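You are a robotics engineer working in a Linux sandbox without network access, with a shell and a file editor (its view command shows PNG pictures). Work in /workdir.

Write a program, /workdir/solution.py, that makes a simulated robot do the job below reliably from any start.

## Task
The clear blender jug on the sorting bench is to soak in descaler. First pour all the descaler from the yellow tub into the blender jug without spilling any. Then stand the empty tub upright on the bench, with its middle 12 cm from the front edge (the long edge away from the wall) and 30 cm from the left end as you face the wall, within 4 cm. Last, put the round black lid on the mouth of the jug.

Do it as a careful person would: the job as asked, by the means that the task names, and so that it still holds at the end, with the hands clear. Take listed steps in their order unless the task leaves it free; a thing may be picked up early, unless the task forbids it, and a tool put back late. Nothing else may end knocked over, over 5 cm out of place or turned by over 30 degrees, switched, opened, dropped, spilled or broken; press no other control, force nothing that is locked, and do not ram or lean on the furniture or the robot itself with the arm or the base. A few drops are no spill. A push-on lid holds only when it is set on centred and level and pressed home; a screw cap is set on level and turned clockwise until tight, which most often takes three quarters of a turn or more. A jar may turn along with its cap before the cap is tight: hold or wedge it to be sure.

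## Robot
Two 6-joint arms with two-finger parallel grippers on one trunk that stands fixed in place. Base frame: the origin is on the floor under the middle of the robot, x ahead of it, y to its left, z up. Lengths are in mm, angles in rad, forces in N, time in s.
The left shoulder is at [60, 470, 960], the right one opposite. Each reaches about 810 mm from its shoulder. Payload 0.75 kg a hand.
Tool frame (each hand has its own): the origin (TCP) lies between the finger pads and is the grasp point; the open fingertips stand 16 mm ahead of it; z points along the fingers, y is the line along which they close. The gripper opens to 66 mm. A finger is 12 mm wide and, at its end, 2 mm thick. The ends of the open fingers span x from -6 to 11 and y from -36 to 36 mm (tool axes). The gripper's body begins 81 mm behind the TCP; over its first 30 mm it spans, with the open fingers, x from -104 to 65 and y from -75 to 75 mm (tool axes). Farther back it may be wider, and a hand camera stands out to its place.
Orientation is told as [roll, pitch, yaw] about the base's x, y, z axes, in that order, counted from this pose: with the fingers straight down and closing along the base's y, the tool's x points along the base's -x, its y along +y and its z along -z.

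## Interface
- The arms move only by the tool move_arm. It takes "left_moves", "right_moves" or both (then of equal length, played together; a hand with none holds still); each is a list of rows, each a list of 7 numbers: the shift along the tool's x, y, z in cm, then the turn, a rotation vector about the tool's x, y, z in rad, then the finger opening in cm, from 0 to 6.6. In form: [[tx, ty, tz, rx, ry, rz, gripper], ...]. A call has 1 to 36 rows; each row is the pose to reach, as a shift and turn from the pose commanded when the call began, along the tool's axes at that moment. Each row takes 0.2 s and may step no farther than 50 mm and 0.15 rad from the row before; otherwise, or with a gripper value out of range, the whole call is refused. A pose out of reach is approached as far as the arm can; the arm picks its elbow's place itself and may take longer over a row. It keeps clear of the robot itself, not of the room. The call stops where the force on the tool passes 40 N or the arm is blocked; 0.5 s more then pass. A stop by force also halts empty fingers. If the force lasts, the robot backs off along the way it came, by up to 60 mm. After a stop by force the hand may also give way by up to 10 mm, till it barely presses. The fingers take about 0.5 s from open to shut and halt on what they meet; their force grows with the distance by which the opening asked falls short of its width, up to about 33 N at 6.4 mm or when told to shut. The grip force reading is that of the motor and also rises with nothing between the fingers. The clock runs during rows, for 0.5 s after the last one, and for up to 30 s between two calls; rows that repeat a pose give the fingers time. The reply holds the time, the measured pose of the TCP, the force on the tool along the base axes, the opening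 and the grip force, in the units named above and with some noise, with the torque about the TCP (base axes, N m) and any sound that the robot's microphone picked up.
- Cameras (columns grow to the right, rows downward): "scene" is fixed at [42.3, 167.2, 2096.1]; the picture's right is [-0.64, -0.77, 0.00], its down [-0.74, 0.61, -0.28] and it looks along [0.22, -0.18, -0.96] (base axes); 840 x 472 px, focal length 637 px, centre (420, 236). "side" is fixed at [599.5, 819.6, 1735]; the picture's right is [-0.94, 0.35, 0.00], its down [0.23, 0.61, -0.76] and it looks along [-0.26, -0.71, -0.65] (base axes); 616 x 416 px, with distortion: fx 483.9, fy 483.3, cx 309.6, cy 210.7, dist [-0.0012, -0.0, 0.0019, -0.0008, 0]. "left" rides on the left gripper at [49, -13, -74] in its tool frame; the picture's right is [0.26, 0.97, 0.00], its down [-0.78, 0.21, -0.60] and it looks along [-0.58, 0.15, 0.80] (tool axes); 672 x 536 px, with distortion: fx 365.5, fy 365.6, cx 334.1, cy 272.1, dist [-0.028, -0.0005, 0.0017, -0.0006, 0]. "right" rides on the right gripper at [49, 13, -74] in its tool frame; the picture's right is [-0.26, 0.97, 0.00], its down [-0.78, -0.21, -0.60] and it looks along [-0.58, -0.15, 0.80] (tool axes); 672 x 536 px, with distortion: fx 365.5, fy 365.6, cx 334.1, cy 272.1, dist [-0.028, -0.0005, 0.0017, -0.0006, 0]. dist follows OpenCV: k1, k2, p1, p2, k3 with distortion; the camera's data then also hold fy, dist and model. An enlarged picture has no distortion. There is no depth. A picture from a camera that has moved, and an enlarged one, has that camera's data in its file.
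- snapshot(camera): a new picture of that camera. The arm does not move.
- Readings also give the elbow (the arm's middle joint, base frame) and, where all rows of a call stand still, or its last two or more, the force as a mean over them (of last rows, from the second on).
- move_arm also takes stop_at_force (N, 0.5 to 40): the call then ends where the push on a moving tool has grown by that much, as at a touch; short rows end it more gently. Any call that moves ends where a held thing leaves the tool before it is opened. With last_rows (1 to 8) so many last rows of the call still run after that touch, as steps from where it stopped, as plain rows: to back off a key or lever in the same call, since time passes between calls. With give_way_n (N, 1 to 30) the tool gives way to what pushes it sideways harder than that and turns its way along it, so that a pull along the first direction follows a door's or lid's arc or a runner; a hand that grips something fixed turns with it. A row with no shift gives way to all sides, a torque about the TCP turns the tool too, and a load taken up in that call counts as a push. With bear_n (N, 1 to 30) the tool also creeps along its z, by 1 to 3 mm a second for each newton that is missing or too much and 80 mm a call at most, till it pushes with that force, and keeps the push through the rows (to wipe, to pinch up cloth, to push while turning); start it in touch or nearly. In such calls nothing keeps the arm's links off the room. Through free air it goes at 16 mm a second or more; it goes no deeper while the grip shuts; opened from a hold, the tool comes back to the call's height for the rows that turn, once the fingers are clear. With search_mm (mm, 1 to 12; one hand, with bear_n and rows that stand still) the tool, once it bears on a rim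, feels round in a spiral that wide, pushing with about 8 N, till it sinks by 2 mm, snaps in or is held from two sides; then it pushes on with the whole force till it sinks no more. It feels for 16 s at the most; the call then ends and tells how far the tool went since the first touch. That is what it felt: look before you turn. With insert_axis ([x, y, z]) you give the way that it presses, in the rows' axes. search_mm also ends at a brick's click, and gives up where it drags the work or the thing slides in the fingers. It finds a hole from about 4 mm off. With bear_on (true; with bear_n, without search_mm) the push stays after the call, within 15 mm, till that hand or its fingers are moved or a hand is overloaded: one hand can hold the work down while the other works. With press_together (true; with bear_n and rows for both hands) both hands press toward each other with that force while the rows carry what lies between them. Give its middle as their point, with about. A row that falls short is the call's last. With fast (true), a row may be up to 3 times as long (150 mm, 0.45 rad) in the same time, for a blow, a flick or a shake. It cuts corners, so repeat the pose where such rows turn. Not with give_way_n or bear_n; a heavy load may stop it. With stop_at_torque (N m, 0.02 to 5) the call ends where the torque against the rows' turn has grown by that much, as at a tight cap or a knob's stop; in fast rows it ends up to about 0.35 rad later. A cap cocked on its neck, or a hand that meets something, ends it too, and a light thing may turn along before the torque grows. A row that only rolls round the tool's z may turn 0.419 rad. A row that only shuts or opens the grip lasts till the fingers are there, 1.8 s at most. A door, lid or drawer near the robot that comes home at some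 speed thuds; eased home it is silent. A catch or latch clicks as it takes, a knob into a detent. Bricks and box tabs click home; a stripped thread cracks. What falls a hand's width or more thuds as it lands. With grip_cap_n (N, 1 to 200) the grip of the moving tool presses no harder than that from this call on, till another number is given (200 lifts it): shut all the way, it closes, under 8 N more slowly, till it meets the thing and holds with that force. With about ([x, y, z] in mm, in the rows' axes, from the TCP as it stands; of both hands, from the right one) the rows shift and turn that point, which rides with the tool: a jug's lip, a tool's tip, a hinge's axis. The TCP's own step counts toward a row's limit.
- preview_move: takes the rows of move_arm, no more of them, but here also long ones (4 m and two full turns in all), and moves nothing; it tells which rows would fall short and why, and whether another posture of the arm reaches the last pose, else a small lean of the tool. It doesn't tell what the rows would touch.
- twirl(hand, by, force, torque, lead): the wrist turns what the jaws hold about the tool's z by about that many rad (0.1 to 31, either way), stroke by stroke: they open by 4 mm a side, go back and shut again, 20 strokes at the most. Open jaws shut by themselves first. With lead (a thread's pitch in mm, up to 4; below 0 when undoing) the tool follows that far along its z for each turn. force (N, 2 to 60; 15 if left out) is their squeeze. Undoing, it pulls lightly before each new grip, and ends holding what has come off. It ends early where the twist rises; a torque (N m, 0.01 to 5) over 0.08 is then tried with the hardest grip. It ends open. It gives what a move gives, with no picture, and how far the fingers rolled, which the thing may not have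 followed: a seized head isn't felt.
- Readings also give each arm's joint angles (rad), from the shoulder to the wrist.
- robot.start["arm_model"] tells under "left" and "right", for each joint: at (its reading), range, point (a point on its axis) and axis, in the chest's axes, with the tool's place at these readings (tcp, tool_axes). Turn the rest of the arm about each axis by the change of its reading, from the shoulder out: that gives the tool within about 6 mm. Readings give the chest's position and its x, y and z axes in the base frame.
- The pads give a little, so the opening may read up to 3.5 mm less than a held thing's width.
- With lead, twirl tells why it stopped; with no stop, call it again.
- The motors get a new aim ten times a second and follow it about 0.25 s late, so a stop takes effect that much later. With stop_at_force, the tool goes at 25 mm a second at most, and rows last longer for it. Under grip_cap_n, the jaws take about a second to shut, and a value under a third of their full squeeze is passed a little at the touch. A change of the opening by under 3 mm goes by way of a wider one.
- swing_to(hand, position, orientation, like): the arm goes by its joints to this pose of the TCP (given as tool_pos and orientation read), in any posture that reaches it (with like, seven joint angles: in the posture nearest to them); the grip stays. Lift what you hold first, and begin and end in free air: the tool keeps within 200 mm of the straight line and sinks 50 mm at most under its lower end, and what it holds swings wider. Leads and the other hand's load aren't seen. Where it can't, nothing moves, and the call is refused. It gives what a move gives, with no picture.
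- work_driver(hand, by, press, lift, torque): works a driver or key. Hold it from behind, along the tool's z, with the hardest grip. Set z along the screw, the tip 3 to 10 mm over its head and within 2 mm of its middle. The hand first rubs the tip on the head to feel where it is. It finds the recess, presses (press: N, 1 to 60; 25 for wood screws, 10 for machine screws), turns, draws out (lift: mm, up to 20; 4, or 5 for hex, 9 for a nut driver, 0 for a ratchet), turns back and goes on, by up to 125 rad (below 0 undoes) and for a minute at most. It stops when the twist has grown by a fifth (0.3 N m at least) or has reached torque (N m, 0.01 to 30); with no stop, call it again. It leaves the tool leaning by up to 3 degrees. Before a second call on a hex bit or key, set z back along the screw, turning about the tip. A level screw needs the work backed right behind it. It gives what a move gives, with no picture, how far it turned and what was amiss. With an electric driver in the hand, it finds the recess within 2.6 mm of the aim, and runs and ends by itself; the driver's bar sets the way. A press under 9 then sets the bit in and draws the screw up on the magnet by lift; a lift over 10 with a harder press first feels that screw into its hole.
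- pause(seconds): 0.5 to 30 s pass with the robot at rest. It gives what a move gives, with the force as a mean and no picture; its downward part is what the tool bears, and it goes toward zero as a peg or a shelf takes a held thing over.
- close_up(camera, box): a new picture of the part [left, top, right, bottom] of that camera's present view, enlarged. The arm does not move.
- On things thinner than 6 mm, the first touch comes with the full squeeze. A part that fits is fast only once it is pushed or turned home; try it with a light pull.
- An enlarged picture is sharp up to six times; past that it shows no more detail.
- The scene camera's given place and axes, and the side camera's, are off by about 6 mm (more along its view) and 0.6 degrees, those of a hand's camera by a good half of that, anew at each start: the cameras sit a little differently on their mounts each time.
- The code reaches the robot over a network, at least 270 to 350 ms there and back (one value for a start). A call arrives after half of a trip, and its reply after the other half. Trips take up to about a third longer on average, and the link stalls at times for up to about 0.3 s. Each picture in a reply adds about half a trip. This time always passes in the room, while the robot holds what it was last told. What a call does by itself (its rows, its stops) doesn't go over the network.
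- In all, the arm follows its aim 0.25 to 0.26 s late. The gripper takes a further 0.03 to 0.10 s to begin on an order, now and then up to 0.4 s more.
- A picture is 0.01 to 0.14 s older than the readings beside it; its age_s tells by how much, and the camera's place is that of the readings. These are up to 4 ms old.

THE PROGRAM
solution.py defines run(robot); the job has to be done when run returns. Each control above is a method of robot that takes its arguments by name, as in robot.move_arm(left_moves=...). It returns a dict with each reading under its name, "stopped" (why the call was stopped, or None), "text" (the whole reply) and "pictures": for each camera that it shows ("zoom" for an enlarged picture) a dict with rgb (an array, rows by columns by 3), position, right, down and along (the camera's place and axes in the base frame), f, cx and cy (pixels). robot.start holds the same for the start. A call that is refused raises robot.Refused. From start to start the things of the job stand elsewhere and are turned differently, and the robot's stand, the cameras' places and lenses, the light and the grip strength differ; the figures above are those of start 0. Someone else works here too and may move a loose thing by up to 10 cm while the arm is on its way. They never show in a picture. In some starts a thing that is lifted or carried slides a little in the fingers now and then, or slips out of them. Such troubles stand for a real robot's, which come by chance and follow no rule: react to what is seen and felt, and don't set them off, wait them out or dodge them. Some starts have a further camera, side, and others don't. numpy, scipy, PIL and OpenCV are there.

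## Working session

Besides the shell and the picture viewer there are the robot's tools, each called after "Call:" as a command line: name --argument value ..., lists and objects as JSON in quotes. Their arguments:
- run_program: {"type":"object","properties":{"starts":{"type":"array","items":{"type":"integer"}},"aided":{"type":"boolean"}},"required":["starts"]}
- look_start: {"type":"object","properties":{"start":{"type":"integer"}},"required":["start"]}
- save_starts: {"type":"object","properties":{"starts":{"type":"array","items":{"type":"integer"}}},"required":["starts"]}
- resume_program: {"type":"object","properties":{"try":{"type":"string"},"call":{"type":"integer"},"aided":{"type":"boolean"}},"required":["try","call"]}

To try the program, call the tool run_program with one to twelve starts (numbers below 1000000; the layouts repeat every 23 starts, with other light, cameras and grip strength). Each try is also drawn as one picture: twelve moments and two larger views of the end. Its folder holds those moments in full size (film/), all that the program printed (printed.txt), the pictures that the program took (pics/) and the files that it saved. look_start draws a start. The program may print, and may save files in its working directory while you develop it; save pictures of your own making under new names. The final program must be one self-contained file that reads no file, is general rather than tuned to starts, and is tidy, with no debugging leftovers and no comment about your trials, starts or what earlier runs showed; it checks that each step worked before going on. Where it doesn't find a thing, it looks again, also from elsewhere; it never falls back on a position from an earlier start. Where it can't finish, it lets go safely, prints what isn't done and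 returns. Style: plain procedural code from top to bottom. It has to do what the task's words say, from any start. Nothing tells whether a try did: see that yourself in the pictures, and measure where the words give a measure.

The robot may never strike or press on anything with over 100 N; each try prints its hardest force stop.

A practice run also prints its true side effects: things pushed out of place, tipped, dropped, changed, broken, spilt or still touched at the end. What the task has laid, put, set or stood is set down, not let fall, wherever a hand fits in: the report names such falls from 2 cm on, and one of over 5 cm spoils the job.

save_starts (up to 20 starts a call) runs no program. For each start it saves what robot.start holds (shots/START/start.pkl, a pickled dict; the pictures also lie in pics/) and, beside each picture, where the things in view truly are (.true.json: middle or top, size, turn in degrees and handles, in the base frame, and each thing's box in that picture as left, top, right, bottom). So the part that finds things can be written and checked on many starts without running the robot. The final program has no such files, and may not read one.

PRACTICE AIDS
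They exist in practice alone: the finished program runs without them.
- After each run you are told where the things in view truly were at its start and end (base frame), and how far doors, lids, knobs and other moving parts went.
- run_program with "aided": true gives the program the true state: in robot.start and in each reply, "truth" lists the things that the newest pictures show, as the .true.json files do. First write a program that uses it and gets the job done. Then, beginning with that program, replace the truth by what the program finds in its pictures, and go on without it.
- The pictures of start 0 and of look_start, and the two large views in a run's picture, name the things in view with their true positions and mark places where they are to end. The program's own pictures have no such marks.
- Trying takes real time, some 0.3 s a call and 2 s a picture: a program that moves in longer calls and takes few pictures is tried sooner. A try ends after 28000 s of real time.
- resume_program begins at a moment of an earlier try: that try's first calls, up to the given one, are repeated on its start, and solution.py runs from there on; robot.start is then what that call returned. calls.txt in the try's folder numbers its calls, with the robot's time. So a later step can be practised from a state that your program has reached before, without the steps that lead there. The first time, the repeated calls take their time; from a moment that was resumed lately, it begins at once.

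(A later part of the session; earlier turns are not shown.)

```bash
cd /workdir && wc -l src/*.py && cat src/a_geom.py src/b_see.py
```

```text
  185 src/a_geom.py
  394 src/b_see.py
  354 src/c_plan.py
  112 src/d_move.py
  128 src/e_look.py
  353 src/f_job.py
 1526 total
"""Pour the descaler from the yellow tub into the blender jug, stand the tub on its spot, put the lid on the jug.

Lengths are in mm and angles in rad. A pose is a pair (position, rotation matrix); a thing's own frame has its
origin in the middle of its underside. The bench's frame has x toward the wall and y to the left.
"""
from functools import cache

import cv2
import numpy as np
from scipy import ndimage
from scipy.spatial.transform import Rotation, Slerp

UP = np.array([0., 0., 1.])
HANDS = ('left', 'right')
THINGS, LOOSE = ('bench', 'scale', 'tub', 'jug', 'lid'), ('tub', 'jug', 'lid')
ORIGIN = np.zeros(3), np.eye(3)
EXACT = 1e-3
YAWS = np.radians(np.arange(0, 360, 10))

BENCH_Z = 860.
BENCH_HALF = np.array([250., 370.])
TUB_SPOT = np.array([-BENCH_HALF[0] + 120, BENCH_HALF[1] - 300, 0.])
BOARD_BOX = ((155, -195, 280), (260, 175, 530))
SCALE_BOXES = (((-140, -120, 12), (115, 120, 65)), ((-62, -128, 65), (100, 128, 105)),
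               ((100, -20, 65), (135, 20, 165)), ((100, -92, 165), (140, 92, 260)))
TUB_HALF, TUB_HEIGHT, TUB_CORNER, TUB_WALL = np.array([65., 50.]), 80., 9., 2.7
TUB_BOX = np.r_[-TUB_HALF, 0], np.r_[TUB_HALF, TUB_HEIGHT]
JUG_RADIUS, JUG_HEIGHT, JUG_CONE = 70., 205., (28.5, 32.)
JUG_HANDLE = np.array([[80, 0, 182], [95, 0, 180], [107, 0, 165], [106, 0, 135], [104, 0, 105], [90, 0, 87], [75, 0, 80.]])
LID_RADIUS, LID_HEIGHT, LID_SKIRT, LID_FLANGE, KNOB_RADIUS = 74., 39., 12., 27., 25.

SHOULDER = {'left': np.array([60., 470., 960.]), 'right': np.array([60., -470., 960.])}
JOINT_LOW = np.array([-2.96, -1.81, 0.035, -2.96, 0.1, -2.96])
JOINT_HIGH = np.array([2.96, 1.22, 2.5, 2.96, 2.19, 2.96])
UPPER_ARM, FOREARM, HAND_LENGTH = np.array([60., 0., 300.]), 300., 200.
HOME = np.array([0, -.337, 1.585, 0, 1.901, 0])
# The slack that is left as the wrist gets farther from the shoulder: a stretched arm reads its friction as a large force.
REACH, REACH_SLACK = (500, 545, 575, 600, 700), (.75, .3, .11, 0, -1)
FINGER_BALLS = np.array([[4.5, 1.5, 11, 5.5], [0, 4, 0, 6], [7, 4, 0, 6], [-3, 7, -14, 8], [8, 7, -14, 8], [-7, 11, -32, 11],
                         [9, 11, -32, 11], [-15, 11, -54, 13], [16, 11, -50, 13], [0, 11, -70, 20]])
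FINGER_EDGES = np.array([[[16.5, 17.6, -21.7], [9, 2.8, 14.3]], [[9, -.9, 14.3], [-.1, -.9, 14.3]],
                         [[-.1, -.9, 14.3], [-13.1, 2.7, -21.7]]])
CAMERA, OVER_FINGERS = np.array([49., 0., -74.]), np.array([-.29, 0., .957])
WIDTH = {'tub': TUB_WALL, 'lid': 2 * KNOB_RADIUS}
OPEN = {'tub': 40., 'lid': 66.}
MIDDLE = {'tub': TUB_HEIGHT / 2, 'lid': LID_HEIGHT / 2}
APPROACH, LIFT = 80., 30.


class Trouble(Exception):
    """A step did not work out."""


# ---------------------------------------------------------------- geometry

def turn(axis, angle):
    """Rotation matrices about the x (0), y (1) or z (2) axis."""
    angle = np.asarray(angle, float)
    i, j = (axis + 1) % 3, (axis + 2) % 3
    R = np.zeros(angle.shape + (3, 3))
    R[..., axis, axis] = 1
    R[..., i, i] = R[..., j, j] = np.cos(angle)
    R[..., j, i] = np.sin(angle)
    R[..., i, j] = -np.sin(angle)
    return R


def rotation(vectors):
    vectors = np.asarray(vectors, float)
    return Rotation.from_rotvec(vectors.reshape(-1, 3)).as_matrix().reshape(vectors.shape + (3,))


def unit(v):
    return v / (np.linalg.norm(v, axis=-1, keepdims=True) + 1e-12)


def compose(a, b):
    """The pose b, given in the frame of pose a, in the frame that a is given in."""
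    return a[0] + np.einsum('...ij,...j->...i', a[1], b[0]), a[1] @ b[1]


def inverse(pose):
    R = np.swapaxes(pose[1], -1, -2)
    return -np.einsum('...ij,...j->...i', R, pose[0]), R


def place(pose, points):
    """Points of a pose's frame in the outer frame."""
    return pose[0][..., None, :] + points @ np.swapaxes(pose[1], -1, -2)


def shifted(pose, by):
    return pose[0] + by, pose[1]


def turned(pose, R):
    """The pose turned about its own axes."""
    return pose[0], pose[1] @ R


def middle_of(name, pose):
    return pose[0] + MIDDLE[name] * pose[1][:, 2]


def on_bench(xy, yaw=0.):
    return np.array([xy[0], xy[1], BENCH_Z]), turn(2, yaw)


def tilt_of(R):
    return np.arccos(np.clip(R[..., 2, 2], -1, 1))


def levelling(R, keep=0.):
    """The rotation that brings the z axis of R back to within the angle keep of upright."""
    return rotation(unit(np.cross(R[..., 2], UP)) * np.maximum(tilt_of(R) - keep, 0)[..., None])


def box_corners(low, high):
    return np.array([[x, y, z] for x in (low[0], high[0]) for y in (low[1], high[1]) for z in (low[2], high[2])], float)


def ring(half_x, half_y, corner, step=.8):
    """Points along a level rectangle with rounded corners, and their outward normals."""
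    a = np.linspace(0, np.pi / 2, 25)
    arcs = [np.c_[sx * (half_x - corner) + corner * np.cos(a + k * np.pi / 2),
                  sy * (half_y - corner) + corner * np.sin(a + k * np.pi / 2)]
            for k, (sx, sy) in enumerate(((1, 1), (-1, 1), (-1, -1), (1, -1)))]
    line = np.concatenate(arcs + [arcs[0][:1]])
    length = np.r_[0, np.cumsum(np.linalg.norm(np.diff(line, axis=0), axis=1))]
    s = np.linspace(0, length[-1], int(length[-1] / step), endpoint=False)
    points = np.c_[np.interp(s, length, line[:, 0]), np.interp(s, length, line[:, 1]), 0 * s]
    return points, np.cross(unit(np.roll(points, -1, 0) - np.roll(points, 1, 0)), UP)


# ---------------------------------------------------------------- the arms' kinematics and shape

def forward(hand, q):
    """The tool's pose, the elbow and the wrist at the joint angles q."""
    waist = turn(2, q[..., 0])
    fore = waist @ turn(1, q[..., 1] + q[..., 2])
    elbow = SHOULDER[hand] + waist @ turn(1, q[..., 1]) @ UPPER_ARM
    wrist = elbow + FOREARM * fore[..., 2]
    R = fore @ turn(2, q[..., 3]) @ turn(1, q[..., 4]) @ turn(2, q[..., 5])
    return (wrist + HAND_LENGTH * R[..., 2], R), elbow, wrist


def solve(hand, pose):
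    """Joint angles for a tool pose, and the slack: the way left to a joint's limit or the end of the reach."""
    w = pose[0] - HAND_LENGTH * pose[1][..., 2] - SHOULDER[hand]
    out, reach = np.hypot(w[..., 0], w[..., 1]), np.linalg.norm(w, axis=-1)
    upper, crank = np.linalg.norm(UPPER_ARM), np.arctan2(UPPER_ARM[0], UPPER_ARM[2])
    bend = np.arccos(np.clip((reach ** 2 - upper ** 2 - FOREARM ** 2) / (2 * upper * FOREARM), -1, 1))
    q0 = np.arctan2(w[..., 1], w[..., 0])
    q1 = np.arctan2(out, w[..., 2]) - np.arctan2(FOREARM * np.sin(bend), upper + FOREARM * np.cos(bend)) - crank
    M = np.swapaxes(turn(2, q0) @ turn(1, q1 + bend + crank), -1, -2) @ pose[1]
    q = np.stack([q0, q1, bend + crank, np.arctan2(M[..., 1, 2], M[..., 0, 2]), tilt_of(M),
                  np.arctan2(M[..., 2, 1], -M[..., 2, 0])], -1)
    return q, np.minimum(np.minimum(q - JOINT_LOW, JOINT_HIGH - q).min(-1), np.interp(reach, REACH, REACH_SLACK))


def finger_balls(opening):
    """Balls (x, y, z, radius) round the fingers, in the tool's frame."""
    finger = FINGER_BALLS + [0, opening / 2, 0, 0]
    return np.r_[finger, finger * [1, -1, 1, 1]]


def palm_balls(hand):
    rail = [[x, y, -88, 18] for x in (-14, 10) for y in (-60, -30, 0, 30, 60)]
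    body = [[-88, 0, -105, 32], [-48, 0, -112, 22], [0, 0, -120, 34], [0, 0, -160, 34], [0, 0, -200, 34]]
    camera = [[53, 14 if hand == 'right' else -14, -80, 16]]
    return np.array(rail + body + camera, float)


def hand_balls(hand, opening):
    return np.r_[palm_balls(hand), finger_balls(opening)]


def arm_balls(hand, q, tool_balls):
    """Centres and radii of balls round the arm and round the given balls of the tool's frame."""
    tool, elbow, wrist = forward(hand, q)
    fore = wrist[..., None, :] + np.linspace(.125, 1, 8)[:, None] * (elbow - wrist)[..., None, :]
    upper = SHOULDER[hand] + np.linspace(.2, .8, 4)[:, None] * (elbow - SHOULDER[hand])[..., None, :]
    radii = np.r_[tool_balls[:, 3], 42, 50, [30] * 5, 45, [38] * 4]
    return np.concatenate([place(tool, tool_balls[:, :3]), fore, upper], -2), radii


# ---------------------------------------------------------------- pictures

def project(pic, points):
    d = points - np.array(pic['position'])
    depth = np.maximum(d @ pic['along'], 1e-3)
    x, y = d @ pic['right'] / depth, d @ pic['down'] / depth
    if pic.get('dist') is not None:
        k1, k2, p1, p2, k3 = pic['dist']
        r2 = np.minimum(x * x + y * y, 4)
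        gain = 1 + k1 * r2 + k2 * r2 ** 2 + k3 * r2 ** 3
        x, y = x * gain + 2 * p1 * x * y + p2 * (r2 + 2 * x * x), y * gain + p1 * (r2 + 2 * y * y) + 2 * p2 * x * y
    return np.stack([pic['cx'] + pic['f'] * x, pic['cy'] + pic.get('fy', pic['f']) * y], -1)


def carried(pic, pose):
    """The picture with its camera, given in the frame of a pose, in the outer frame."""
    axes = {axis: pose[1] @ pic[axis] for axis in ('right', 'down', 'along')}
    return dict(pic, position=pose[0] + pose[1] @ pic['position'], **axes)


def sample(image, uv):
    """The image's values at the pixel places uv; not a number outside it."""
    if image.ndim == 3:
        return np.stack([sample(image[..., k], uv) for k in range(image.shape[2])], -1)
    return ndimage.map_coordinates(image, [uv[..., 1] - .5, uv[..., 0] - .5], order=1, cval=np.nan)


def smooth(pic, sigma=.7):
    return cv2.GaussianBlur(pic['rgb'].astype(np.float32), (0, 0), sigma)


def yellowness(rgb):
    low, high = np.minimum(rgb[..., 0], rgb[..., 1]), np.maximum(rgb[..., 0], rgb[..., 1])
    return (2 * low - high - rgb[..., 2]) / (low + 12)


def tones(rgb):
    """Log brightness, redness and lack of blue: the last two hardly change with light and shade."""
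    log = np.log(rgb + 5)
    return np.stack([log.mean(-1), log[..., 0] - log[..., 1], log[..., 1] - log[..., 2]], -1)


def hidden(eye, points, balls):
    """Which points lie behind one of the balls (centres, radii)."""
    ray, to_ball = points - eye, balls[0] - eye
    along, square = unit(ray) @ to_ball.T, (to_ball ** 2).sum(1)
    ahead = (along > 0) & (along < np.linalg.norm(ray, axis=-1)[..., None]) & (square > balls[1] ** 2)
    return (ahead & (square - along ** 2 < balls[1] ** 2)).any(-1)


def silhouette(pic, pose, boxes, shape, to_pixels):
    """A mask of the boxes as they fall on the bench's plane, seen from the camera."""
    eye, mask = np.array(pic['position']), np.zeros(shape, np.uint8)
    for box in boxes:
        ray = place(pose, box_corners(*box)) - eye
        corners = to_pixels(eye + ray * (BENCH_Z - eye[2]) / ray[:, 2:])
        cv2.fillConvexPoly(mask, cv2.convexHull(np.round(corners).astype(np.int32)), 1)
    return mask > 0


# ---------------------------------------------------------------- fitting a thing's outline to a picture

def prism_outline(eye, edge, bottom, top, rounding=0., taper=0.):
    """Outline points of an upright prism seen from eye, with the direction that leads out of the outline.

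    Its top edge is rounded by rounding, and its bottom edge is drawn in by taper.
    """
    points, out = edge
    facing = np.sum((eye - points) * out, 1) > 0
    upper, lower = facing != (eye[2] > top - rounding), facing != (eye[2] < bottom)
    tops, bottoms = points - rounding * out + (top - rounding) * UP, points - taper * out + bottom * UP
    X, along = [tops[upper], bottoms[lower]], [np.cross(UP, out[upper]), np.cross(UP, out[lower])]
    away = [out[upper] + UP, out[lower] - UP]
    heights = np.arange(bottom + .5, top - rounding, .5)[:, None]
    for i in np.nonzero(facing != np.roll(facing, 1))[0]:
        inward = taper * (top - rounding - heights) / (top - rounding - bottom)
        X.append((points[i] + points[i - 1]) / 2 - inward * out[i] + heights * UP)
        along.append(UP + 0 * heights)
        away.append(out[i] + 0 * heights)
    X, along, away = np.concatenate(X), np.concatenate(along), np.concatenate(away)
    normal = unit(np.cross(along, X - eye))
    normal *= np.sign(np.sum(normal * away, 1))[:, None]
    X[:upper.sum()] += rounding * normal[:upper.sum()]
    return X, normal


def tub_outline(eye):
    return prism_outline(eye, ring(*TUB_HALF, TUB_CORNER), 0, TUB_HEIGHT)


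def lid_outline(eye):
    """The edges of the lid's flange, skirt and knob, less the knob's foot, which merges with its mirror image."""
    def steepness(X):
        return np.arctan2(eye[2] - X[:, 2], np.sum((eye - X) * unit(X * (1 - UP)), 1))

    flange = prism_outline(eye, ring(*[LID_RADIUS] * 3), LID_SKIRT, LID_FLANGE, 8, 2.5)
    skirt = prism_outline(eye, ring(*[LID_RADIUS - 14] * 3), 0, LID_SKIRT)
    knob = prism_outline(eye, ring(*[KNOB_RADIUS] * 3, .4), LID_FLANGE + 2.5, LID_HEIGHT, 3.5, 1)
    behind_knob = hidden(eye, flange[0], (LID_FLANGE * UP[None], np.array([KNOB_RADIUS + 2])))
    shown = np.r_[~behind_knob & ((flange[0][:, 2] > LID_SKIRT) | (steepness(flange[0]) > .75)),
                  (skirt[0][:, 2] == 0) & (steepness(skirt[0]) < .75),
                  (knob[0][:, 2] > LID_FLANGE + 2.5) | (unit(knob[0] * (1 - UP)) @ unit(eye) < .55)]
    return np.r_[flange[0], skirt[0], knob[0]][shown], np.r_[flange[1], skirt[1], knob[1]][shown]


def rim_outline(eye):
    """The part of the jug's rim that is not seen against the jug's own wall."""
    points, out = ring(*[JUG_RADIUS] * 3)
    points = points + JUG_HEIGHT * UP
    clear = np.sum(unit(eye - points) * out, 1) < .05
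    return points[clear], out[clear]


def cone_outline(eye):
    points, out = ring(*[JUG_CONE[0]] * 3)
    return points + JUG_CONE[1] * UP, out


def finger_outline(eye, opening):
    """The edges of the fingers that stand out in the hand's own camera."""
    X, normals = [], []
    for mirror in ([1, 1, 1], [1, -1, 1]):
        middle = np.array([0, opening / 2 + 5, -15]) * mirror
        for start, end in (FINGER_EDGES + [0, opening / 2, 0]) * mirror:
            X.append(np.linspace(start, end, 40)[3:-3])
            normal = unit(np.cross(end - start, X[-1] - eye))
            normals.append(normal * np.sign(np.sum((X[-1] - middle) * normal, 1))[:, None])
    return np.concatenate(X), np.concatenate(normals)


def yellow_step(inside, outside):
    """How much a change of colour looks like the edge of the tub."""
    drop = yellowness(inside) - yellowness(outside)
    return np.where(yellowness(inside) > .3, np.minimum(drop, .6), 0) * 4


def dark_step(inside, outside):
    """How much a change of colour looks like the edge of a black thing."""
    change = tones(outside) - tones(inside)
    light = np.maximum(change[..., 0], -.5 * change[..., 0])
    colourless = np.linalg.norm(tones(inside)[..., 1:], axis=-1) < .45
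    return (1.5 * light + 3 * np.linalg.norm(change[..., 1:], axis=-1)) * colourless


def glass_step(inside, outside):
    """How much a change of colour looks like the edge of greyish glass."""
    change = tones(outside) - tones(inside)
    return 12 * (change[..., 1] + change[..., 2])


def steel_step(inside, outside):
    return 2 * (tones(inside) - tones(outside))[..., 0]


# For each feature: its outline, the look of its edge, and how much of the outline a good fit must have on edges.
FEATURES = {'tub': (tub_outline, yellow_step, .55), 'lid': (lid_outline, dark_step, .4),
            'cone': (cone_outline, steel_step, .7), 'rim': (rim_outline, glass_step, .55)}


def outline_in_view(pic, pose, outline, balls):
    """Evenly spread outline points that the picture can show: in the thing's frame, in pixels, and their normals there."""
    X, normal = outline(pose[1].T @ (pic['position'] - pose[0]))
    uv = project(pic, place(pose, X))
    across = project(pic, place(pose, X + .1 * normal)) - uv
    size = np.array(pic['rgb'].shape[1::-1])
    shown = np.sort(np.unique(uv // 6 @ [1, size[0]], return_index=True)[1])
    shown = shown[(uv[shown] > 6).all(1) & (uv[shown] < size - 6).all(1)]
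    shown = shown[~hidden(pic['position'], place(pose, X[shown]), balls)]
    return X[shown], uv[shown], unit(across[shown])


def moved(pose, pivot, change):
    """The pose shifted by change[:3] and turned by change[3:] about its point pivot."""
    R = rotation(change[..., 3:]) @ pose[1]
    return pose[0] + change[..., :3] + pose[1] @ pivot - R @ pivot, R


def fit(pic, pose, outline, step, balls, shift, lean):
    """Fit an outline to the picture's edges, near a pose that is known to about shift (mm) and lean (rad).

    Returns the pose and the share of the visible outline that lies on an edge of the right kind.
    """
    spread = np.r_[np.broadcast_to(shift, 3), np.broadcast_to(lean, 3)].astype(float)
    X, uv, across = outline_in_view(pic, pose, outline, balls)
    if len(X) < 15:
        return pose, 0.
    pivot = X.mean(0)
    pixel = np.linalg.norm(place(pose, X) - pic['position'], axis=1).mean() / pic['f']
    rgb, rng = smooth(pic), np.random.default_rng(0)

    # A random search, narrowing round the best tries, brings the outline close to the edges.
    change, scatter = np.zeros(6), np.diag(spread ** 2)
    for gap in np.maximum(spread[:2].max() * np.array([.4, .3, .2, .12, .08]) / pixel, 2):
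        X, uv, across = outline_in_view(pic, moved(pose, pivot, change), outline, balls)
        if len(X) < 15:
            return pose, 0.
        X, across = X[::1 + len(X) // 80], across[::1 + len(X) // 80]
        tries = rng.multivariate_normal(change, scatter, 1000)
        uv = project(pic, place(moved(pose, pivot, tries), X))
        blurred = smooth(pic, gap / 2)
        score = np.tanh(np.nan_to_num(step(sample(blurred, uv - gap * across), sample(blurred, uv + gap * across))))
        best = tries[np.argsort(.003 * ((tries / spread) ** 2).sum(1) - score.mean(1))[:25]]
        change, scatter = best[:8].mean(0), np.cov(best.T) + np.diag((.04 * spread) ** 2)

    # Least squares on the nearest edges then settles it.
    for window in (max(3 / pixel, 3), max(1.5 / pixel, 3), 3):
        X, uv, across = outline_in_view(pic, moved(pose, pivot, change), outline, balls)
        if len(X) < 15:
            return pose, 0.
        offsets = np.arange(-window - 2, window + 2.1, .25)
        colours = sample(rgb, uv[:, None] + offsets[:, None] * across[:, None])
        strength = np.nan_to_num(step(colours[:, :-16], colours[:, 16:]))
        slope = np.nan_to_num(np.linalg.norm(colours[:, 4:-12] - colours[:, 12:-4], axis=-1))
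        edge = (np.maximum(strength, 0) * slope).argmax(1)
        found = strength[np.arange(len(X)), edge] > .3
        target = uv + offsets[8 + edge][:, None] * across
        width = max(1.5, window / 2, .5 / pixel)
        for _ in range(4):
            nudged = moved(pose, pivot, change + np.r_[np.zeros((1, 6)), 1e-4 * np.eye(6)])
            miss = np.sum((project(pic, place(nudged, X)) - target) * across, -1)
            jacobian = (miss[1:] - miss[0]) / 1e-4
            weighted = jacobian * found / (1 + (miss[0] / width) ** 2) ** 2 / (2 * width) ** 2
            change = change - np.linalg.solve(weighted @ jacobian.T + np.diag(spread ** -2),
                                              weighted @ miss[0] + change / spread ** 2)
    return moved(pose, pivot, change), float(np.mean(found & (np.abs(miss[0]) < max(2, 1 / pixel))))


def match(pic, feature, pose, balls, shift, lean=EXACT):
    """The pose in which a feature shows near the given one, or None."""
    outline, step, least = FEATURES[feature]
    pose, quality = fit(pic, pose, outline, step, balls, shift, lean)
    return pose if quality > least else None


def shows_liquid(pic, tub, balls):
    """Whether enough of the tub's floor is in view and looks grey, as it does through the descaler."""
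    eye = place(inverse(tub), pic['position'][None])[0]
    floor = np.array([[x, y, TUB_WALL] for x in range(-55, 56, 5) for y in range(-40, 41, 5)])
    at_rim = floor + (eye - floor) * (TUB_HEIGHT - TUB_WALL) / (eye[2] - TUB_WALL)
    floor = place(tub, floor[(np.abs(at_rim[:, :2]) < TUB_HALF - 10).all(1)])
    floor = floor[~hidden(pic['position'], floor, balls)]
    return len(floor) > 40 and np.median(yellowness(sample(smooth(pic), project(pic, floor)))) < .3


def share_in_view(eye, feature, pose, balls):
    points = place(pose, FEATURES[feature][0](pose[1].T @ (eye - pose[0]))[0])
    return 1 - hidden(eye, points, balls).mean()


# ---------------------------------------------------------------- finding things in a picture of the whole bench

def plan_view(pic, frame, half, cell):
    """The picture laid on a level plane: its colours, and where each cell lies. Rows run along the frame's x."""
    x, y = np.meshgrid(np.arange(-half[0], half[0] + 1, cell), np.arange(-half[1], half[1] + 1, cell), indexing='ij')
    points = frame[0] + np.stack([x, y, 0 * x], -1) @ frame[1].T
    return sample(smooth(pic), project(pic, points)), points


def disc_mean(values, inner, outer, cell):
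    """The mean of the known values in a ring round each cell; not a number where few are known."""
    r = np.hypot(*np.mgrid[-outer:outer + 1:cell, -outer:outer + 1:cell])
    kernel = ((r >= inner) & (r <= outer)).astype(np.float64)
    total, count = (cv2.filter2D(v, -1, kernel / kernel.sum(), borderType=cv2.BORDER_CONSTANT)
                    for v in (np.nan_to_num(values).astype(np.float64), np.isfinite(values).astype(np.float64)))
    return np.where(count > .3, total / np.maximum(count, .3), np.nan)


def best_cell(score, least):
    score = np.nan_to_num(score, nan=-np.inf)
    return np.unravel_index(score.argmax(), score.shape) if score.max() > least else None


def find_tub(pic):
    """The upright tub's rough pose: the yellow patch that best matches its outline."""
    frame, half, cell = on_bench((550, 0)), (450, 700), 4
    rgb, points = plan_view(pic, frame, half, cell)
    yellow = np.nan_to_num(yellowness(rgb))
    labels, count = ndimage.label(cv2.dilate((yellow > max(.25, .55 * np.sort(yellow, None)[-100])).astype(np.uint8), None))
    eye, box = np.array(pic['position']), (np.r_[2 - TUB_HALF, 0], np.r_[TUB_HALF - 2, TUB_HEIGHT])
    best, tub = .6, None
    for label in np.nonzero(np.bincount(labels.ravel())[1:] > 100)[0] + 1:
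        patch = np.zeros(labels.shape, np.uint8)
        cv2.fillConvexPoly(patch, cv2.convexHull(np.argwhere(labels == label)[:, ::-1].astype(np.int32)), 1)
        patch = cv2.erode(patch, None) > 0
        ray = points[patch].mean(0) - eye
        middle = eye + ray * (BENCH_Z + .55 * TUB_HEIGHT - eye[2]) / ray[2]
        for yaw in np.radians(np.arange(0, 180, 4)):
            pose = on_bench(middle, yaw)
            mask = silhouette(pic, pose, [box], patch.shape, lambda p: ((p - points[0, 0]) / cell)[:, 1::-1])
            overlap = (mask & patch).sum() / (mask | patch).sum()
            if overlap > best:
                best, tub = overlap, pose
    return tub


def wood_tone(pic, near):
    """The bench's tones, from the warm-coloured surroundings of a point on it."""
    rgb, points = plan_view(pic, on_bench(near), (170, 170), 4)
    tone = tones(rgb)[(np.linalg.norm(points - near, axis=-1) > 90) & (yellowness(rgb) < .3)]
    warmth = tone[:, 1] + tone[:, 2]
    low, high = np.percentile(warmth, [35, 75])
    return np.median(tone[(warmth >= low) & (warmth <= high)], 0)


def woodness(rgb, wood):
    off = tones(rgb) - wood
    off[..., 0] = np.maximum(off[..., 0] - .15, -.3 * off[..., 0])
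    return np.exp(-((off / [.25, .06, .14]) ** 2).sum(-1) / 2)


def wood_edge(rgb, wood):
    """For each row, the share of its cells where the wood of the rows before it ends."""
    rgb = ndimage.uniform_filter1d(np.nan_to_num(rgb), 15, axis=1)
    tone = tones(rgb)
    change = np.linalg.norm((np.roll(tone, -1, 0) - np.roll(tone, 1, 0)) * [1, 3, 3], axis=-1)
    return (change / (change + .08) * np.roll(woodness(rgb, wood), 3, 0) * np.roll(rgb[..., 0] > 0, -2, 0)).mean(1)


def find_bench(pic, wood):
    """The bench top's pose: the rectangle of its size that holds the most wood, set on its front and side edges."""
    best, bench = .1, None
    for yaw in np.radians(np.arange(-81, 82, 3)):
        frame = on_bench((550, 0), yaw)
        rgb, points = plan_view(pic, frame, BENCH_HALF + 450, 10)
        score = ndimage.uniform_filter(np.nan_to_num(woodness(rgb, wood) - .3), np.round(BENCH_HALF / 5), mode='constant')
        if score.max() > best:
            best, bench = score.max(), (points[best_cell(score, 0)], frame[1])
    if bench is None:
        return None
    best, rough, slack = .4, bench, 90
    bench = None
    for yaw in np.radians(np.arange(-5, 5.1, .5)):
        frame = rough[0], rough[1] @ turn(2, yaw)
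        rgb, _ = plan_view(pic, frame, BENCH_HALF + slack, 2)
        lengthwise, crosswise = rgb[:, slack // 2:-slack // 2], rgb[slack // 2:-slack // 2].swapaxes(0, 1)
        depth = wood_edge(lengthwise[::-1], wood)[::-1][:slack + 1] + .3 * wood_edge(lengthwise, wood)[-slack - 1:]
        width = wood_edge(crosswise[::-1], wood)[::-1][:slack + 1] + wood_edge(crosswise, wood)[-slack - 1:]
        if depth[3:-3].max() + width[3:-3].max() > best:
            best = depth[3:-3].max() + width[3:-3].max()
            bench = compose(frame, (np.r_[depth[3:-3].argmax(), width[3:-3].argmax(), 0] * 2. - (slack - 6) * (1 - UP),
                                    np.eye(3)))
    return bench


def bench_view(pic, bench, height, balls):
    """A plan view over the bench at a height, with what the arms and the breaker board hide marked as unknown."""
    rgb, points = plan_view(pic, shifted(bench, height * UP), BENCH_HALF, 4)
    eye = np.array(pic['position'])
    grow = (BENCH_Z + height - eye[2]) / (BENCH_Z - eye[2])
    board = silhouette(pic, bench, [BOARD_BOX], rgb.shape[:2],
                       lambda p: ((eye + (p - eye) * grow - points[0, 0]) @ bench[1] / 4)[:, 1::-1])
    rgb[board | hidden(eye, points, balls)] = np.nan
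    return rgb, points


def find_jug(pic, bench, balls):
    """The jug's rough place: its bright steel cone shows in a dark ring."""
    rgb, points = bench_view(pic, bench, JUG_CONE[1], balls)
    light = tones(rgb)[..., 0]
    around = disc_mean(light, 34, 48, 4)
    uneven = np.sqrt(np.maximum(disc_mean(light ** 2, 34, 48, 4) - around ** 2, 0))
    cell = best_cell(np.minimum(disc_mean(light, 0, 16, 4), disc_mean(light, 16, 24, 4)) - around - uneven, .25)
    return None if cell is None else on_bench(points[cell])


def handle_yaw(pic, jug):
    """The way the jug's black handle points."""
    yaws, light = np.radians(np.arange(0, 360, 3)), tones(smooth(pic))[..., 0]
    beside = [sample(light, project(pic, place((jug[0], turn(2, yaws + by)), JUG_HANDLE))) for by in (0, -.25, .25)]
    return yaws[np.nan_to_num(np.minimum(beside[1], beside[2]) - beside[0] * 1.3).mean(1).argmax()]


def find_lid(pic, bench, wood, balls):
    """The lid's rough place: a dark, colourless disc with wood round it."""
    rgb, points = bench_view(pic, bench, 20, balls)
    off = tones(rgb) - wood
    black = np.clip(-(off[..., 1] + off[..., 2]) / (.5 * wood[1:].sum()), 0, 1) * np.clip(-off[..., 0] / .4, 0, 1)
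    inside = np.minimum(disc_mean(black, 0, 40, 4), disc_mean(black, 40, 68, 4))
    cell = best_cell(inside - disc_mean(black, 80, 100, 4), .35)
    return None if cell is None else on_bench(points[cell])


def find_scale(pic, bench, wood, balls, things):
    """The scale's pose: its outline covers the part of the bench where neither wood nor another thing shows."""
    rgb, points = bench_view(pic, bench, 0, balls)
    value = np.nan_to_num(.5 - woodness(rgb, wood))
    for thing in things:
        value[np.linalg.norm(points - thing[0], axis=-1) < 90] = 0
    poses = [compose(bench, (np.array([x, y, 0.]), np.eye(3))) for x in range(-180, 111, 6) for y in range(-300, 301, 6)]
    totals = [value[silhouette(pic, pose, SCALE_BOXES, value.shape,
                               lambda p: ((p - points[0, 0]) @ bench[1] / 4)[:, 1::-1])].sum() for pose in poses]
    return poses[np.argmax(totals)] if max(totals) > 500 else None
```

```bash
cd /workdir && cat src/c_plan.py
```

```text
# ---------------------------------------------------------------- keeping clear of things

def box_gap(points, pose, low, high):
    """How far the points are outside a box that is given in a pose's frame."""
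    beyond = np.abs((points - pose[0]) @ pose[1] - np.add(low, high) / 2) - np.subtract(high, low) / 2
    return np.linalg.norm(np.maximum(beyond, 0), axis=-1) + np.minimum(beyond.max(-1), 0)


def cylinder_gap(points, pose, radius, height):
    d = points - pose[0]
    out, over = np.hypot(d[..., 0], d[..., 1]) - radius, d[..., 2] - height
    return np.hypot(np.maximum(out, 0), np.maximum(over, 0)) + np.minimum(np.maximum(out, over), 0)


def room_gap(points, world, ignore=()):
    """How far the points are from the nearest thing in the room."""
    bench = world['bench']
    boxes = [('robot', ORIGIN, (-300, -610, 700), (180, 610, 833)), ('robot', ORIGIN, (-300, -220, 833), (0, 220, 1700)),
             ('bench', bench, np.r_[-BENCH_HALF, -800], np.r_[BENCH_HALF, 0]),
             ('wall', bench, (BENCH_HALF[0], -600, -800), (BENCH_HALF[0] + 200, 600, 2000)), ('wall', bench, *BOARD_BOX),
             ('jug', world['jug'], (55, -10, 70), (120, 10, 192))]
    boxes += [('scale', world['scale'], *box) for box in SCALE_BOXES]
    boxes += [('tub', world['tub'], *TUB_BOX)] if 'tub' in world else []
    cylinders = [('jug', JUG_RADIUS, JUG_HEIGHT), ('lid', LID_RADIUS, LID_FLANGE), ('lid', KNOB_RADIUS, LID_HEIGHT)]
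    gaps = [box_gap(points, *box) for name, *box in boxes if name not in ignore]
    gaps += [cylinder_gap(points, world[name], *size) for name, *size in cylinders if name in world and name not in ignore]
    return np.min(gaps, 0)


def clearance(hand, q, tool_balls, world, ignore=()):
    """The least gap between an arm at the joint angles q and the room or the other arm."""
    centres, radii = arm_balls(hand, q, tool_balls)
    other, other_radii = world[HANDS[hand == 'left']]
    square = (centres ** 2).sum(-1)[..., None] - 2 * centres @ other.T + (other ** 2).sum(-1)
    to_other = (np.sqrt(np.maximum(square, 0)) - other_radii - 25).min(-1)
    return (np.minimum(room_gap(centres, world, ignore), to_other) - radii).min(-1)


def load_balls(name, hold):
    """Balls that make up the tub or the lid, in the frame of the tool that holds it in the pose hold."""
    if name == 'tub':
        radius = 12
        edge = ring(*(TUB_HALF - 10), 0, 22)[0]
        centres = np.concatenate([edge + z * UP for z in (10, 40, 70)])
    else:
        radius = 13
        centres = ring(*[LID_RADIUS - 12] * 3, 20)[0] + 13 * UP
    return np.c_[place(hold, centres), np.full(len(centres), radius)]


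def ease(hand, poses, tool_balls, world, ignore=()):
    """Joint angles for tool poses, and how comfortable each is: 1 is roomy, under 0 cannot be done."""
    q, slack = solve(hand, poses)
    rating = np.minimum(slack / .3, 1)
    able = rating > 0
    if able.any():
        rating[able] = np.minimum(rating[able], clearance(hand, q[able], tool_balls, world, ignore) / 40)
    return q, rating


def laden_balls(hand, name, grip):
    return np.r_[hand_balls(hand, WIDTH[name]), load_balls(name, inverse(grip))]


def bent_paths(hand, start, goal, bends, hold):
    """Tool poses along the line between two sets of joint angles, bent by a shift and a yaw at three points."""
    t = np.linspace(0, 1, 41)[:, None]
    p, R = forward(hand, start + t * (goal - start))[0]
    if hold is not None:
        tilts = tilt_of(R @ hold[1])
        R = levelling(R @ hold[1], np.maximum(tilts[0] * (1 - 2 * t[:, 0]), tilts[-1] * (2 * t[:, 0] - 1))) @ R
    bend = np.c_[7 * t * (1 - t) ** 5, 16 * t ** 2 * (1 - t) ** 2, 7 * t ** 5 * (1 - t)] * [2, 1, 2] @ bends
    return p + bend[..., :3], turn(2, bend[..., 3] / 300) @ R


def route(hand, start, goal, tool_balls, world, ignore=(), hold=None):
    """Tool poses from the joint angles start to goal, clear of the room, or None. A held thing is kept level."""
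    ends = np.array([start, goal])
    end_gap, end_slack = clearance(hand, ends, tool_balls, world, ignore), solve(hand, forward(hand, ends)[0])[1]
    rng, mean, spread = np.random.default_rng(0), np.zeros((3, 4)), np.full((3, 4), 60.)
    best = np.inf, np.zeros((3, 4)), None
    for attempt in range(14):
        bends = np.r_[[best[1]], rng.normal(mean, spread, (59, 3, 4))]
        p, R = bent_paths(hand, start, goal, bends, hold)
        q, slack = solve(hand, (p, R))
        jumps = np.abs(np.diff(q, axis=1)).max(-1)
        gone = np.c_[np.zeros(len(p)), np.cumsum(np.linalg.norm(np.diff(p, axis=1), axis=-1) + 100 * jumps, 1)]
        wanted = np.minimum(45, np.minimum(end_gap[0] + .1 * gone, end_gap[1] + .1 * (gone[:, -1:] - gone)))
        short = np.maximum(wanted - clearance(hand, q, tool_balls, world, ignore), 0) / (np.maximum(wanted, 0) / 3 + 3)
        strain = np.maximum(min(.12, end_slack.min()) - slack, 0) / .06
        worst = np.maximum(np.maximum(short, strain).max(1), jumps.max(1) / .35 * (jumps.max(1) > .35))
        cost = gone[:, -1] + 400 * worst + 800 * (short + strain).mean(1)
        order = cost.argsort()
        best = worst[order[0]], bends[order[0]], (p[order[0]], R[order[0]])
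        if best[0] < .3 and (attempt > 2 or order[0] == attempt == 0):
            break
        mean, spread = bends[order[:6]].mean(0), .5 * spread + .5 * bends[order[:6]].std(0) + 2
    return best[2] if best[0] < 1 else None


# ---------------------------------------------------------------- choosing grips

def leaning_tool(heading, lean, side):
    """A tool that leans from straight down toward a heading; its fingers close across that heading."""
    return turn(2, heading) @ turn(1, np.pi - lean) @ turn(2, np.pi * side)


def backed_off(tool, by):
    """The tool's pose on its way in to a grip, this far short of it."""
    return shifted(tool, by * unit(.25 * UP - tool[1][..., 2]))


def clears_tub(frame, grip, half, out):
    """Whether the hand stays off the tub on its way in to a grip on the wall at x = out of a frame in the tub."""
    way_in = compose(inverse(frame), backed_off(grip, np.arange(0, 41, 5.)[:, None]))
    walls = [((-out, y - TUB_WALL / 2, 0), (out, y + TUB_WALL / 2, TUB_HEIGHT)) for y in np.array([-1, 1]) * (half - TUB_WALL / 2)]
    return all((box_gap(place(way_in, balls[:, :3] * [1, 0, 1]), ORIGIN, *wall) - balls[:, 3]).min() > least
               for balls, least in ((palm_balls('left'), 6), (FINGER_BALLS, 4)) for wall in walls)


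@cache
def tub_grips():
    """Tool poses in the tub's frame that pinch one wall, as near its middle as the hand's shape allows."""
    grips = []
    for wall in (0, 1):
        frame, (out, half) = (np.zeros(3), turn(2, wall * np.pi / 2)), np.roll(TUB_HALF, wall)
        for lean in np.radians([0, 15, 25, 35, 42, 49, 55]):
            for way, side in ((1, 0), (1, 1), (-1, 0), (-1, 1))[:4 if lean else 2]:
                tries = [compose(frame, (np.array([out - TUB_WALL / 2, way * ahead, TUB_HEIGHT - 12]),
                                         leaning_tool(way * np.pi / 2, lean, side))) for ahead in range(0, 21, 2)]
                grips += [grip for grip in tries if clears_tub(frame, grip, half, out)][:1]
    return grips


def lid_grips():
    """Tool poses in the lid's frame that pinch the knob with the fingertips just over the flange."""
    grips = []
    for lean in np.radians(np.arange(15, 66, 5)):
        for side in (0, 1):
            R = leaning_tool(0., lean, side)
            tip = R @ [2.5, 0, 10]
            lowest = (R @ [[-6, 11], [0, 0], [16, 16]])[2].min()
            grips.append((np.array([-tip[0], -tip[1], LID_FLANGE + 2 - lowest]), R))
    return grips


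def hands_and_grips(name):
    return [(hand, grip) for hand in HANDS for grip in (tub_grips() if name == 'tub' else lid_grips())]


def turned_about(spots, yaws):
    """Level poses on each of the spots with each of the yaws."""
    return np.repeat(spots, len(yaws), 0), np.tile(turn(2, yaws), (len(spots), 1, 1))


def one_of(poses, index):
    return poses[0][index], poses[1][index]


def grip_ease(hand, name, poses, grip, world):
    """How comfortable it is to come in to a grip, to lift, and to leave, for each of a thing's poses."""
    tool = compose(poses, grip)
    places = [backed_off(tool, by)[0] for by in (0, APPROACH / 2, APPROACH)] + [tool[0] + LIFT * UP]
    q, slack = solve(hand, (np.array(places), tool[1]))
    rating = np.where(np.abs(q - q[0]).max((0, 2)) < 1, np.minimum(slack.min(0) / .3, 1), -1)
    able = rating > .1
    if able.any():
        balls, support = hand_balls(hand, OPEN[name]), 'jug' if poses[0][0, 2] > BENCH_Z + 100 else 'bench'
        rating[able] = np.min([rating[able], clearance(hand, q[:, able], balls, world, (name, support)).min(0) / 40,
                               clearance(hand, q[0, able], palm_balls(hand), world, (name,)) / 25], 0)
    return rating


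def best_way_round(hand, name, grip, world):
    """Of the poses in which a thing looks the same, the one that suits a grip best, as (ease, pose)."""
    spot, R = world[name]
    poses = turned_about([spot], np.arctan2(R[1, 0], R[0, 0]) + (YAWS[::len(YAWS) // 2] if name == 'tub' else YAWS))
    rating = grip_ease(hand, name, poses, grip, world)
    return rating.max(), one_of(poses, rating.argmax())


def look_pose(hand, name, pose, grip, world):
    """A tool pose near the way in to a grip from which the hand's camera sees all of a thing, clear of the fingers."""
    pitch, away = (grid.ravel() for grid in np.meshgrid(np.radians([0, -15, 15, -30, 30]), [285, 245, 205]))
    R, way_in = pose[1] @ grip[1] @ turn(1, pitch), backed_off(compose(pose, grip), APPROACH)
    ray = R @ OVER_FINGERS
    poses = middle_of(name, pose) - away[:, None] * ray - R @ CAMERA, R
    q, rating = ease(hand, poses, hand_balls(hand, OPEN[name]), world)
    way = np.abs(q - solve(hand, way_in)[0]).max(1)
    merit = np.minimum(rating, .6) + np.interp(-ray[:, 2], (0, .7, .9, 1), (0, .7, .7, .5)) + away / 1000 - .3 * way
    return one_of(poses, np.where(rating > .2, merit, -np.inf).argmax()) if rating.max() > .2 else way_in


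def standing_room(name, poses, world):
    """How much room a thing has round it in each of the poses: 1 is enough."""
    body = load_balls(name, ORIGIN)
    return np.minimum((room_gap(place(poses, body[:, :3]), world, (name, 'bench')) - body[:, 3]).min(-1) / 20, 1)


def best_rest(hand, name, grip, spots, costs, world):
    """The best pose in which to set a held thing down on one of the spots, as (ease less the spot's cost, pose)."""
    poses = turned_about(spots, YAWS)
    rating = standing_room(name, poses, world)
    able = rating > .1
    if able.any():
        rating[able] = np.minimum(rating[able], grip_ease(hand, name, one_of(poses, able), grip, world))
    rating = np.where(rating > .1, rating * (1 - np.repeat(costs, len(YAWS))), -1)
    return rating.max(), one_of(poses, rating.argmax())


def rest_on_spot(hand, grip, world):
    """The best pose for the held tub on its spot or a little off it, as (ease, pose)."""
    best = -1, None
    for off in (0, 12, 24):
        spots = place(world['bench'], TUB_SPOT + off * turn(2, np.arange(8 if off else 1) * np.pi / 4)[:, :, 0])
        if best[0] < 1 - off / 40:
            best = max(best, best_rest(hand, 'tub', grip, spots, [off / 40] * len(spots), world), key=lambda rest: rest[0])
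    return best


def bench_spots(world):
    return place(world['bench'], np.array([[x, y, 0.] for x in range(-160, 161, 40) for y in range(-260, 221, 40)]))


def seat_of(jug):
    return jug[0] + (JUG_HEIGHT - LID_SKIRT) * UP


def rest_on_jug(hand, grip, world, eye):
    """The best pose for the held lid on the jug, as (ease, pose); the scene camera at eye should see its edge."""
    poses = turned_about([seat_of(world['jug'])], YAWS)
    rating = grip_ease(hand, 'lid', poses, grip, world)
    edge = ring(*[LID_RADIUS] * 3, 15)[0] + poses[0][0] + 18 * UP
    for k in np.nonzero(rating > .1)[0]:
        balls = arm_balls(hand, solve(hand, compose(one_of(poses, k), grip))[0], hand_balls(hand, WIDTH['lid']))
        rating[k] *= np.interp(hidden(eye, edge, (balls[0], balls[1] + 8)).mean(), [.3, .6, .8], [1, .8, .3])
    return rating.max(), one_of(poses, rating.argmax())


POUR_TILTS, BRINK, DRAINED = np.radians([15, 30, 45, 60, 75, 90, 104]), np.radians(35), np.radians(98)


def pour_pose(jug, spout, heading, tilt):
    """The tub tilted toward its direction spout, which faces heading, with that whole corner edge over the mouth."""
    degrees = np.degrees(tilt)
    lip = np.r_[np.sign([np.cos(spout), np.sin(spout)]) * (TUB_HALF - 3), TUB_HEIGHT]
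    ahead = np.interp(degrees, [0, 30, 45, 60, 75, 90, 105], [-20, 5, 18, 22, 17, 6, 2])
    over = np.interp(degrees, [0, 30, 45, 60, 75, 90, 105], [104, 89, 75, 58, 41, 25, 22])
    R = turn(2, heading) @ turn(1, tilt) @ turn(2, -spout)
    offset = np.stack(np.broadcast_arrays(ahead * np.cos(heading), ahead * np.sin(heading), JUG_HEIGHT + over), -1)
    return jug[0] + offset - R @ lip, R


def best_pour(hand, grip, world):
    """The best way to pour with a grip, over a corner away from the fingers: (ease, spout, a heading for each tilt)."""
    pour = -1, None, None
    held_wall = np.sign(grip[1][:2, 1] @ grip[0][:2]) * grip[1][:2, 1]
    for corner in ((1, 1), (-1, 1), (-1, -1), (1, -1)):
        for angle in np.radians([45, 22, 68]) if np.dot(corner, held_wall) < 0 else ():
            spout = np.arctan2(corner[1] * np.sin(angle), corner[0] * np.cos(angle))
            poses = compose(pour_pose(world['jug'], spout, YAWS, POUR_TILTS[:, None]), grip)
            if solve(hand, poses)[1].max(1).min() / .3 < max(pour[0], .1):
                continue
            q, rating = ease(hand, poses, hand_balls(hand, WIDTH['tub']), world, ('tub',))
            best, came_from = rating[0] - .05 * (abs(angle - np.pi / 4) > .1), []
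            for k in range(1, len(POUR_TILTS)):
                options = np.array([np.where(np.abs(np.roll(q[k - 1], by, 0) - q[k]).max(1) < .7,
                                             np.minimum(np.roll(best, by), rating[k]) - .02 * abs(by), -1) for by in (-1, 0, 1)])
                best = options.max(0)
                came_from.append(options.argmax(0) - 1)
            path = [best.argmax()]
            for step in came_from[::-1]:
                path.insert(0, path[0] - step[path[0] % len(YAWS)])
            if best.max() > pour[0]:
                pour = best.max(), spout, YAWS[1] * np.array(path)
    return pour


# A use is (ease, hand, grip, the pose that the thing is first carried to).

def pouring_uses(world):
    uses = []
    for hand, grip in hands_and_grips('tub'):
        rating, spout, headings = best_pour(hand, grip, world)
        if rating > .15:
            rating = min(rating, .45 + .55 * max(rest_on_spot(hand, grip, world)[0], 0))
            uses.append((rating, hand, grip, pour_pose(world['jug'], spout, headings[0], POUR_TILTS[0])))
    return uses


def resting_uses(grips, rest):
    """The uses of (hand, grip) pairs that end in the pose which rest(hand, grip) gives."""
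    rests = [(*rest(hand, grip), hand, grip) for hand, grip in grips]
    return [(rating, hand, grip, shifted(pose, LIFT * UP)) for rating, pose, hand, grip in rests if rating > .15]


def standing_uses(world):
    return resting_uses(hands_and_grips('tub'), lambda hand, grip: rest_on_spot(hand, grip, world))


def covering_uses(world, eye):
    return resting_uses(hands_and_grips('lid'), lambda hand, grip: rest_on_jug(hand, grip, world, eye))


def regrip_places(name, uses, world):
    """Poses on the bench in which a thing can be gripped anew for one of the uses, and how well."""
    spots = bench_spots(world)
    poses = turned_about(spots, YAWS)
    room, later = standing_room(name, poses, world), np.zeros(len(poses[0]))
    for rating, hand, grip, _ in sorted(uses, key=lambda use: -use[0])[:10]:
        able = (room > .5) & (later < rating)
        if able.any():
            later[able] = np.clip(grip_ease(hand, name, one_of(poses, able), grip, world), later[able], rating)
    later = later.reshape(len(spots), 2 if name == 'tub' else len(YAWS), -1)
    later = np.minimum(np.broadcast_to(later.max(1, keepdims=True), later.shape).ravel(), room)
    later -= np.linalg.norm(poses[0] - world[name][0], axis=1) / 2000
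    return one_of(poses, later > .2), later[later > .2]


def rest_for_regrip(hand, name, grip, places, world):
    """The best of the places for a new grip to set a held thing down on, as (ease, pose)."""
    poses, later = places
    if not len(later):
        return -1, None
    rating = np.minimum(grip_ease(hand, name, poses, grip, world), later)
    return rating.max(), one_of(poses, rating.argmax())


def detour_uses(name, uses, world):
    """The uses that take a thing to a place on the bench where it can be gripped anew for one of the given uses."""
    places = regrip_places(name, uses, world)
    firsts = sorted(hands_and_grips(name), key=lambda first: -best_way_round(first[0], name, first[1], world)[0])
    return resting_uses(firsts[:8], lambda hand, grip: rest_for_regrip(hand, name, grip, places, world))


def choose(name, uses, world, failed):
    """The use that is best all the way from where the thing is, as (ease, hand, grip, its pose now, its next pose).

    A grip counts for less if it is like one of the failed ones, which are given as (thing, hand, tool's axes).
    """
    plans = []
    for rating, hand, grip, goal in uses:
        first, pose = best_way_round(hand, name, grip, world)
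        alike = sum(np.sum(axes * (pose[1] @ grip[1])) > 2.8 for *what, axes in failed if what == [name, hand])
        if min(first, rating) > .15:
            plans.append(((.7 * min(first, rating) + .15 * (first + rating)) * .8 ** alike, hand, grip, pose, goal))
    for plan in sorted(plans, key=lambda plan: -plan[0])[:12]:
        _, hand, grip, pose, goal = plan
        ends = [solve(hand, compose(end, grip))[0] for end in (shifted(pose, LIFT * UP), goal)]
        if route(hand, *ends, laden_balls(hand, name, grip), world, (name,), inverse(grip)):
            return plan
    return None
```

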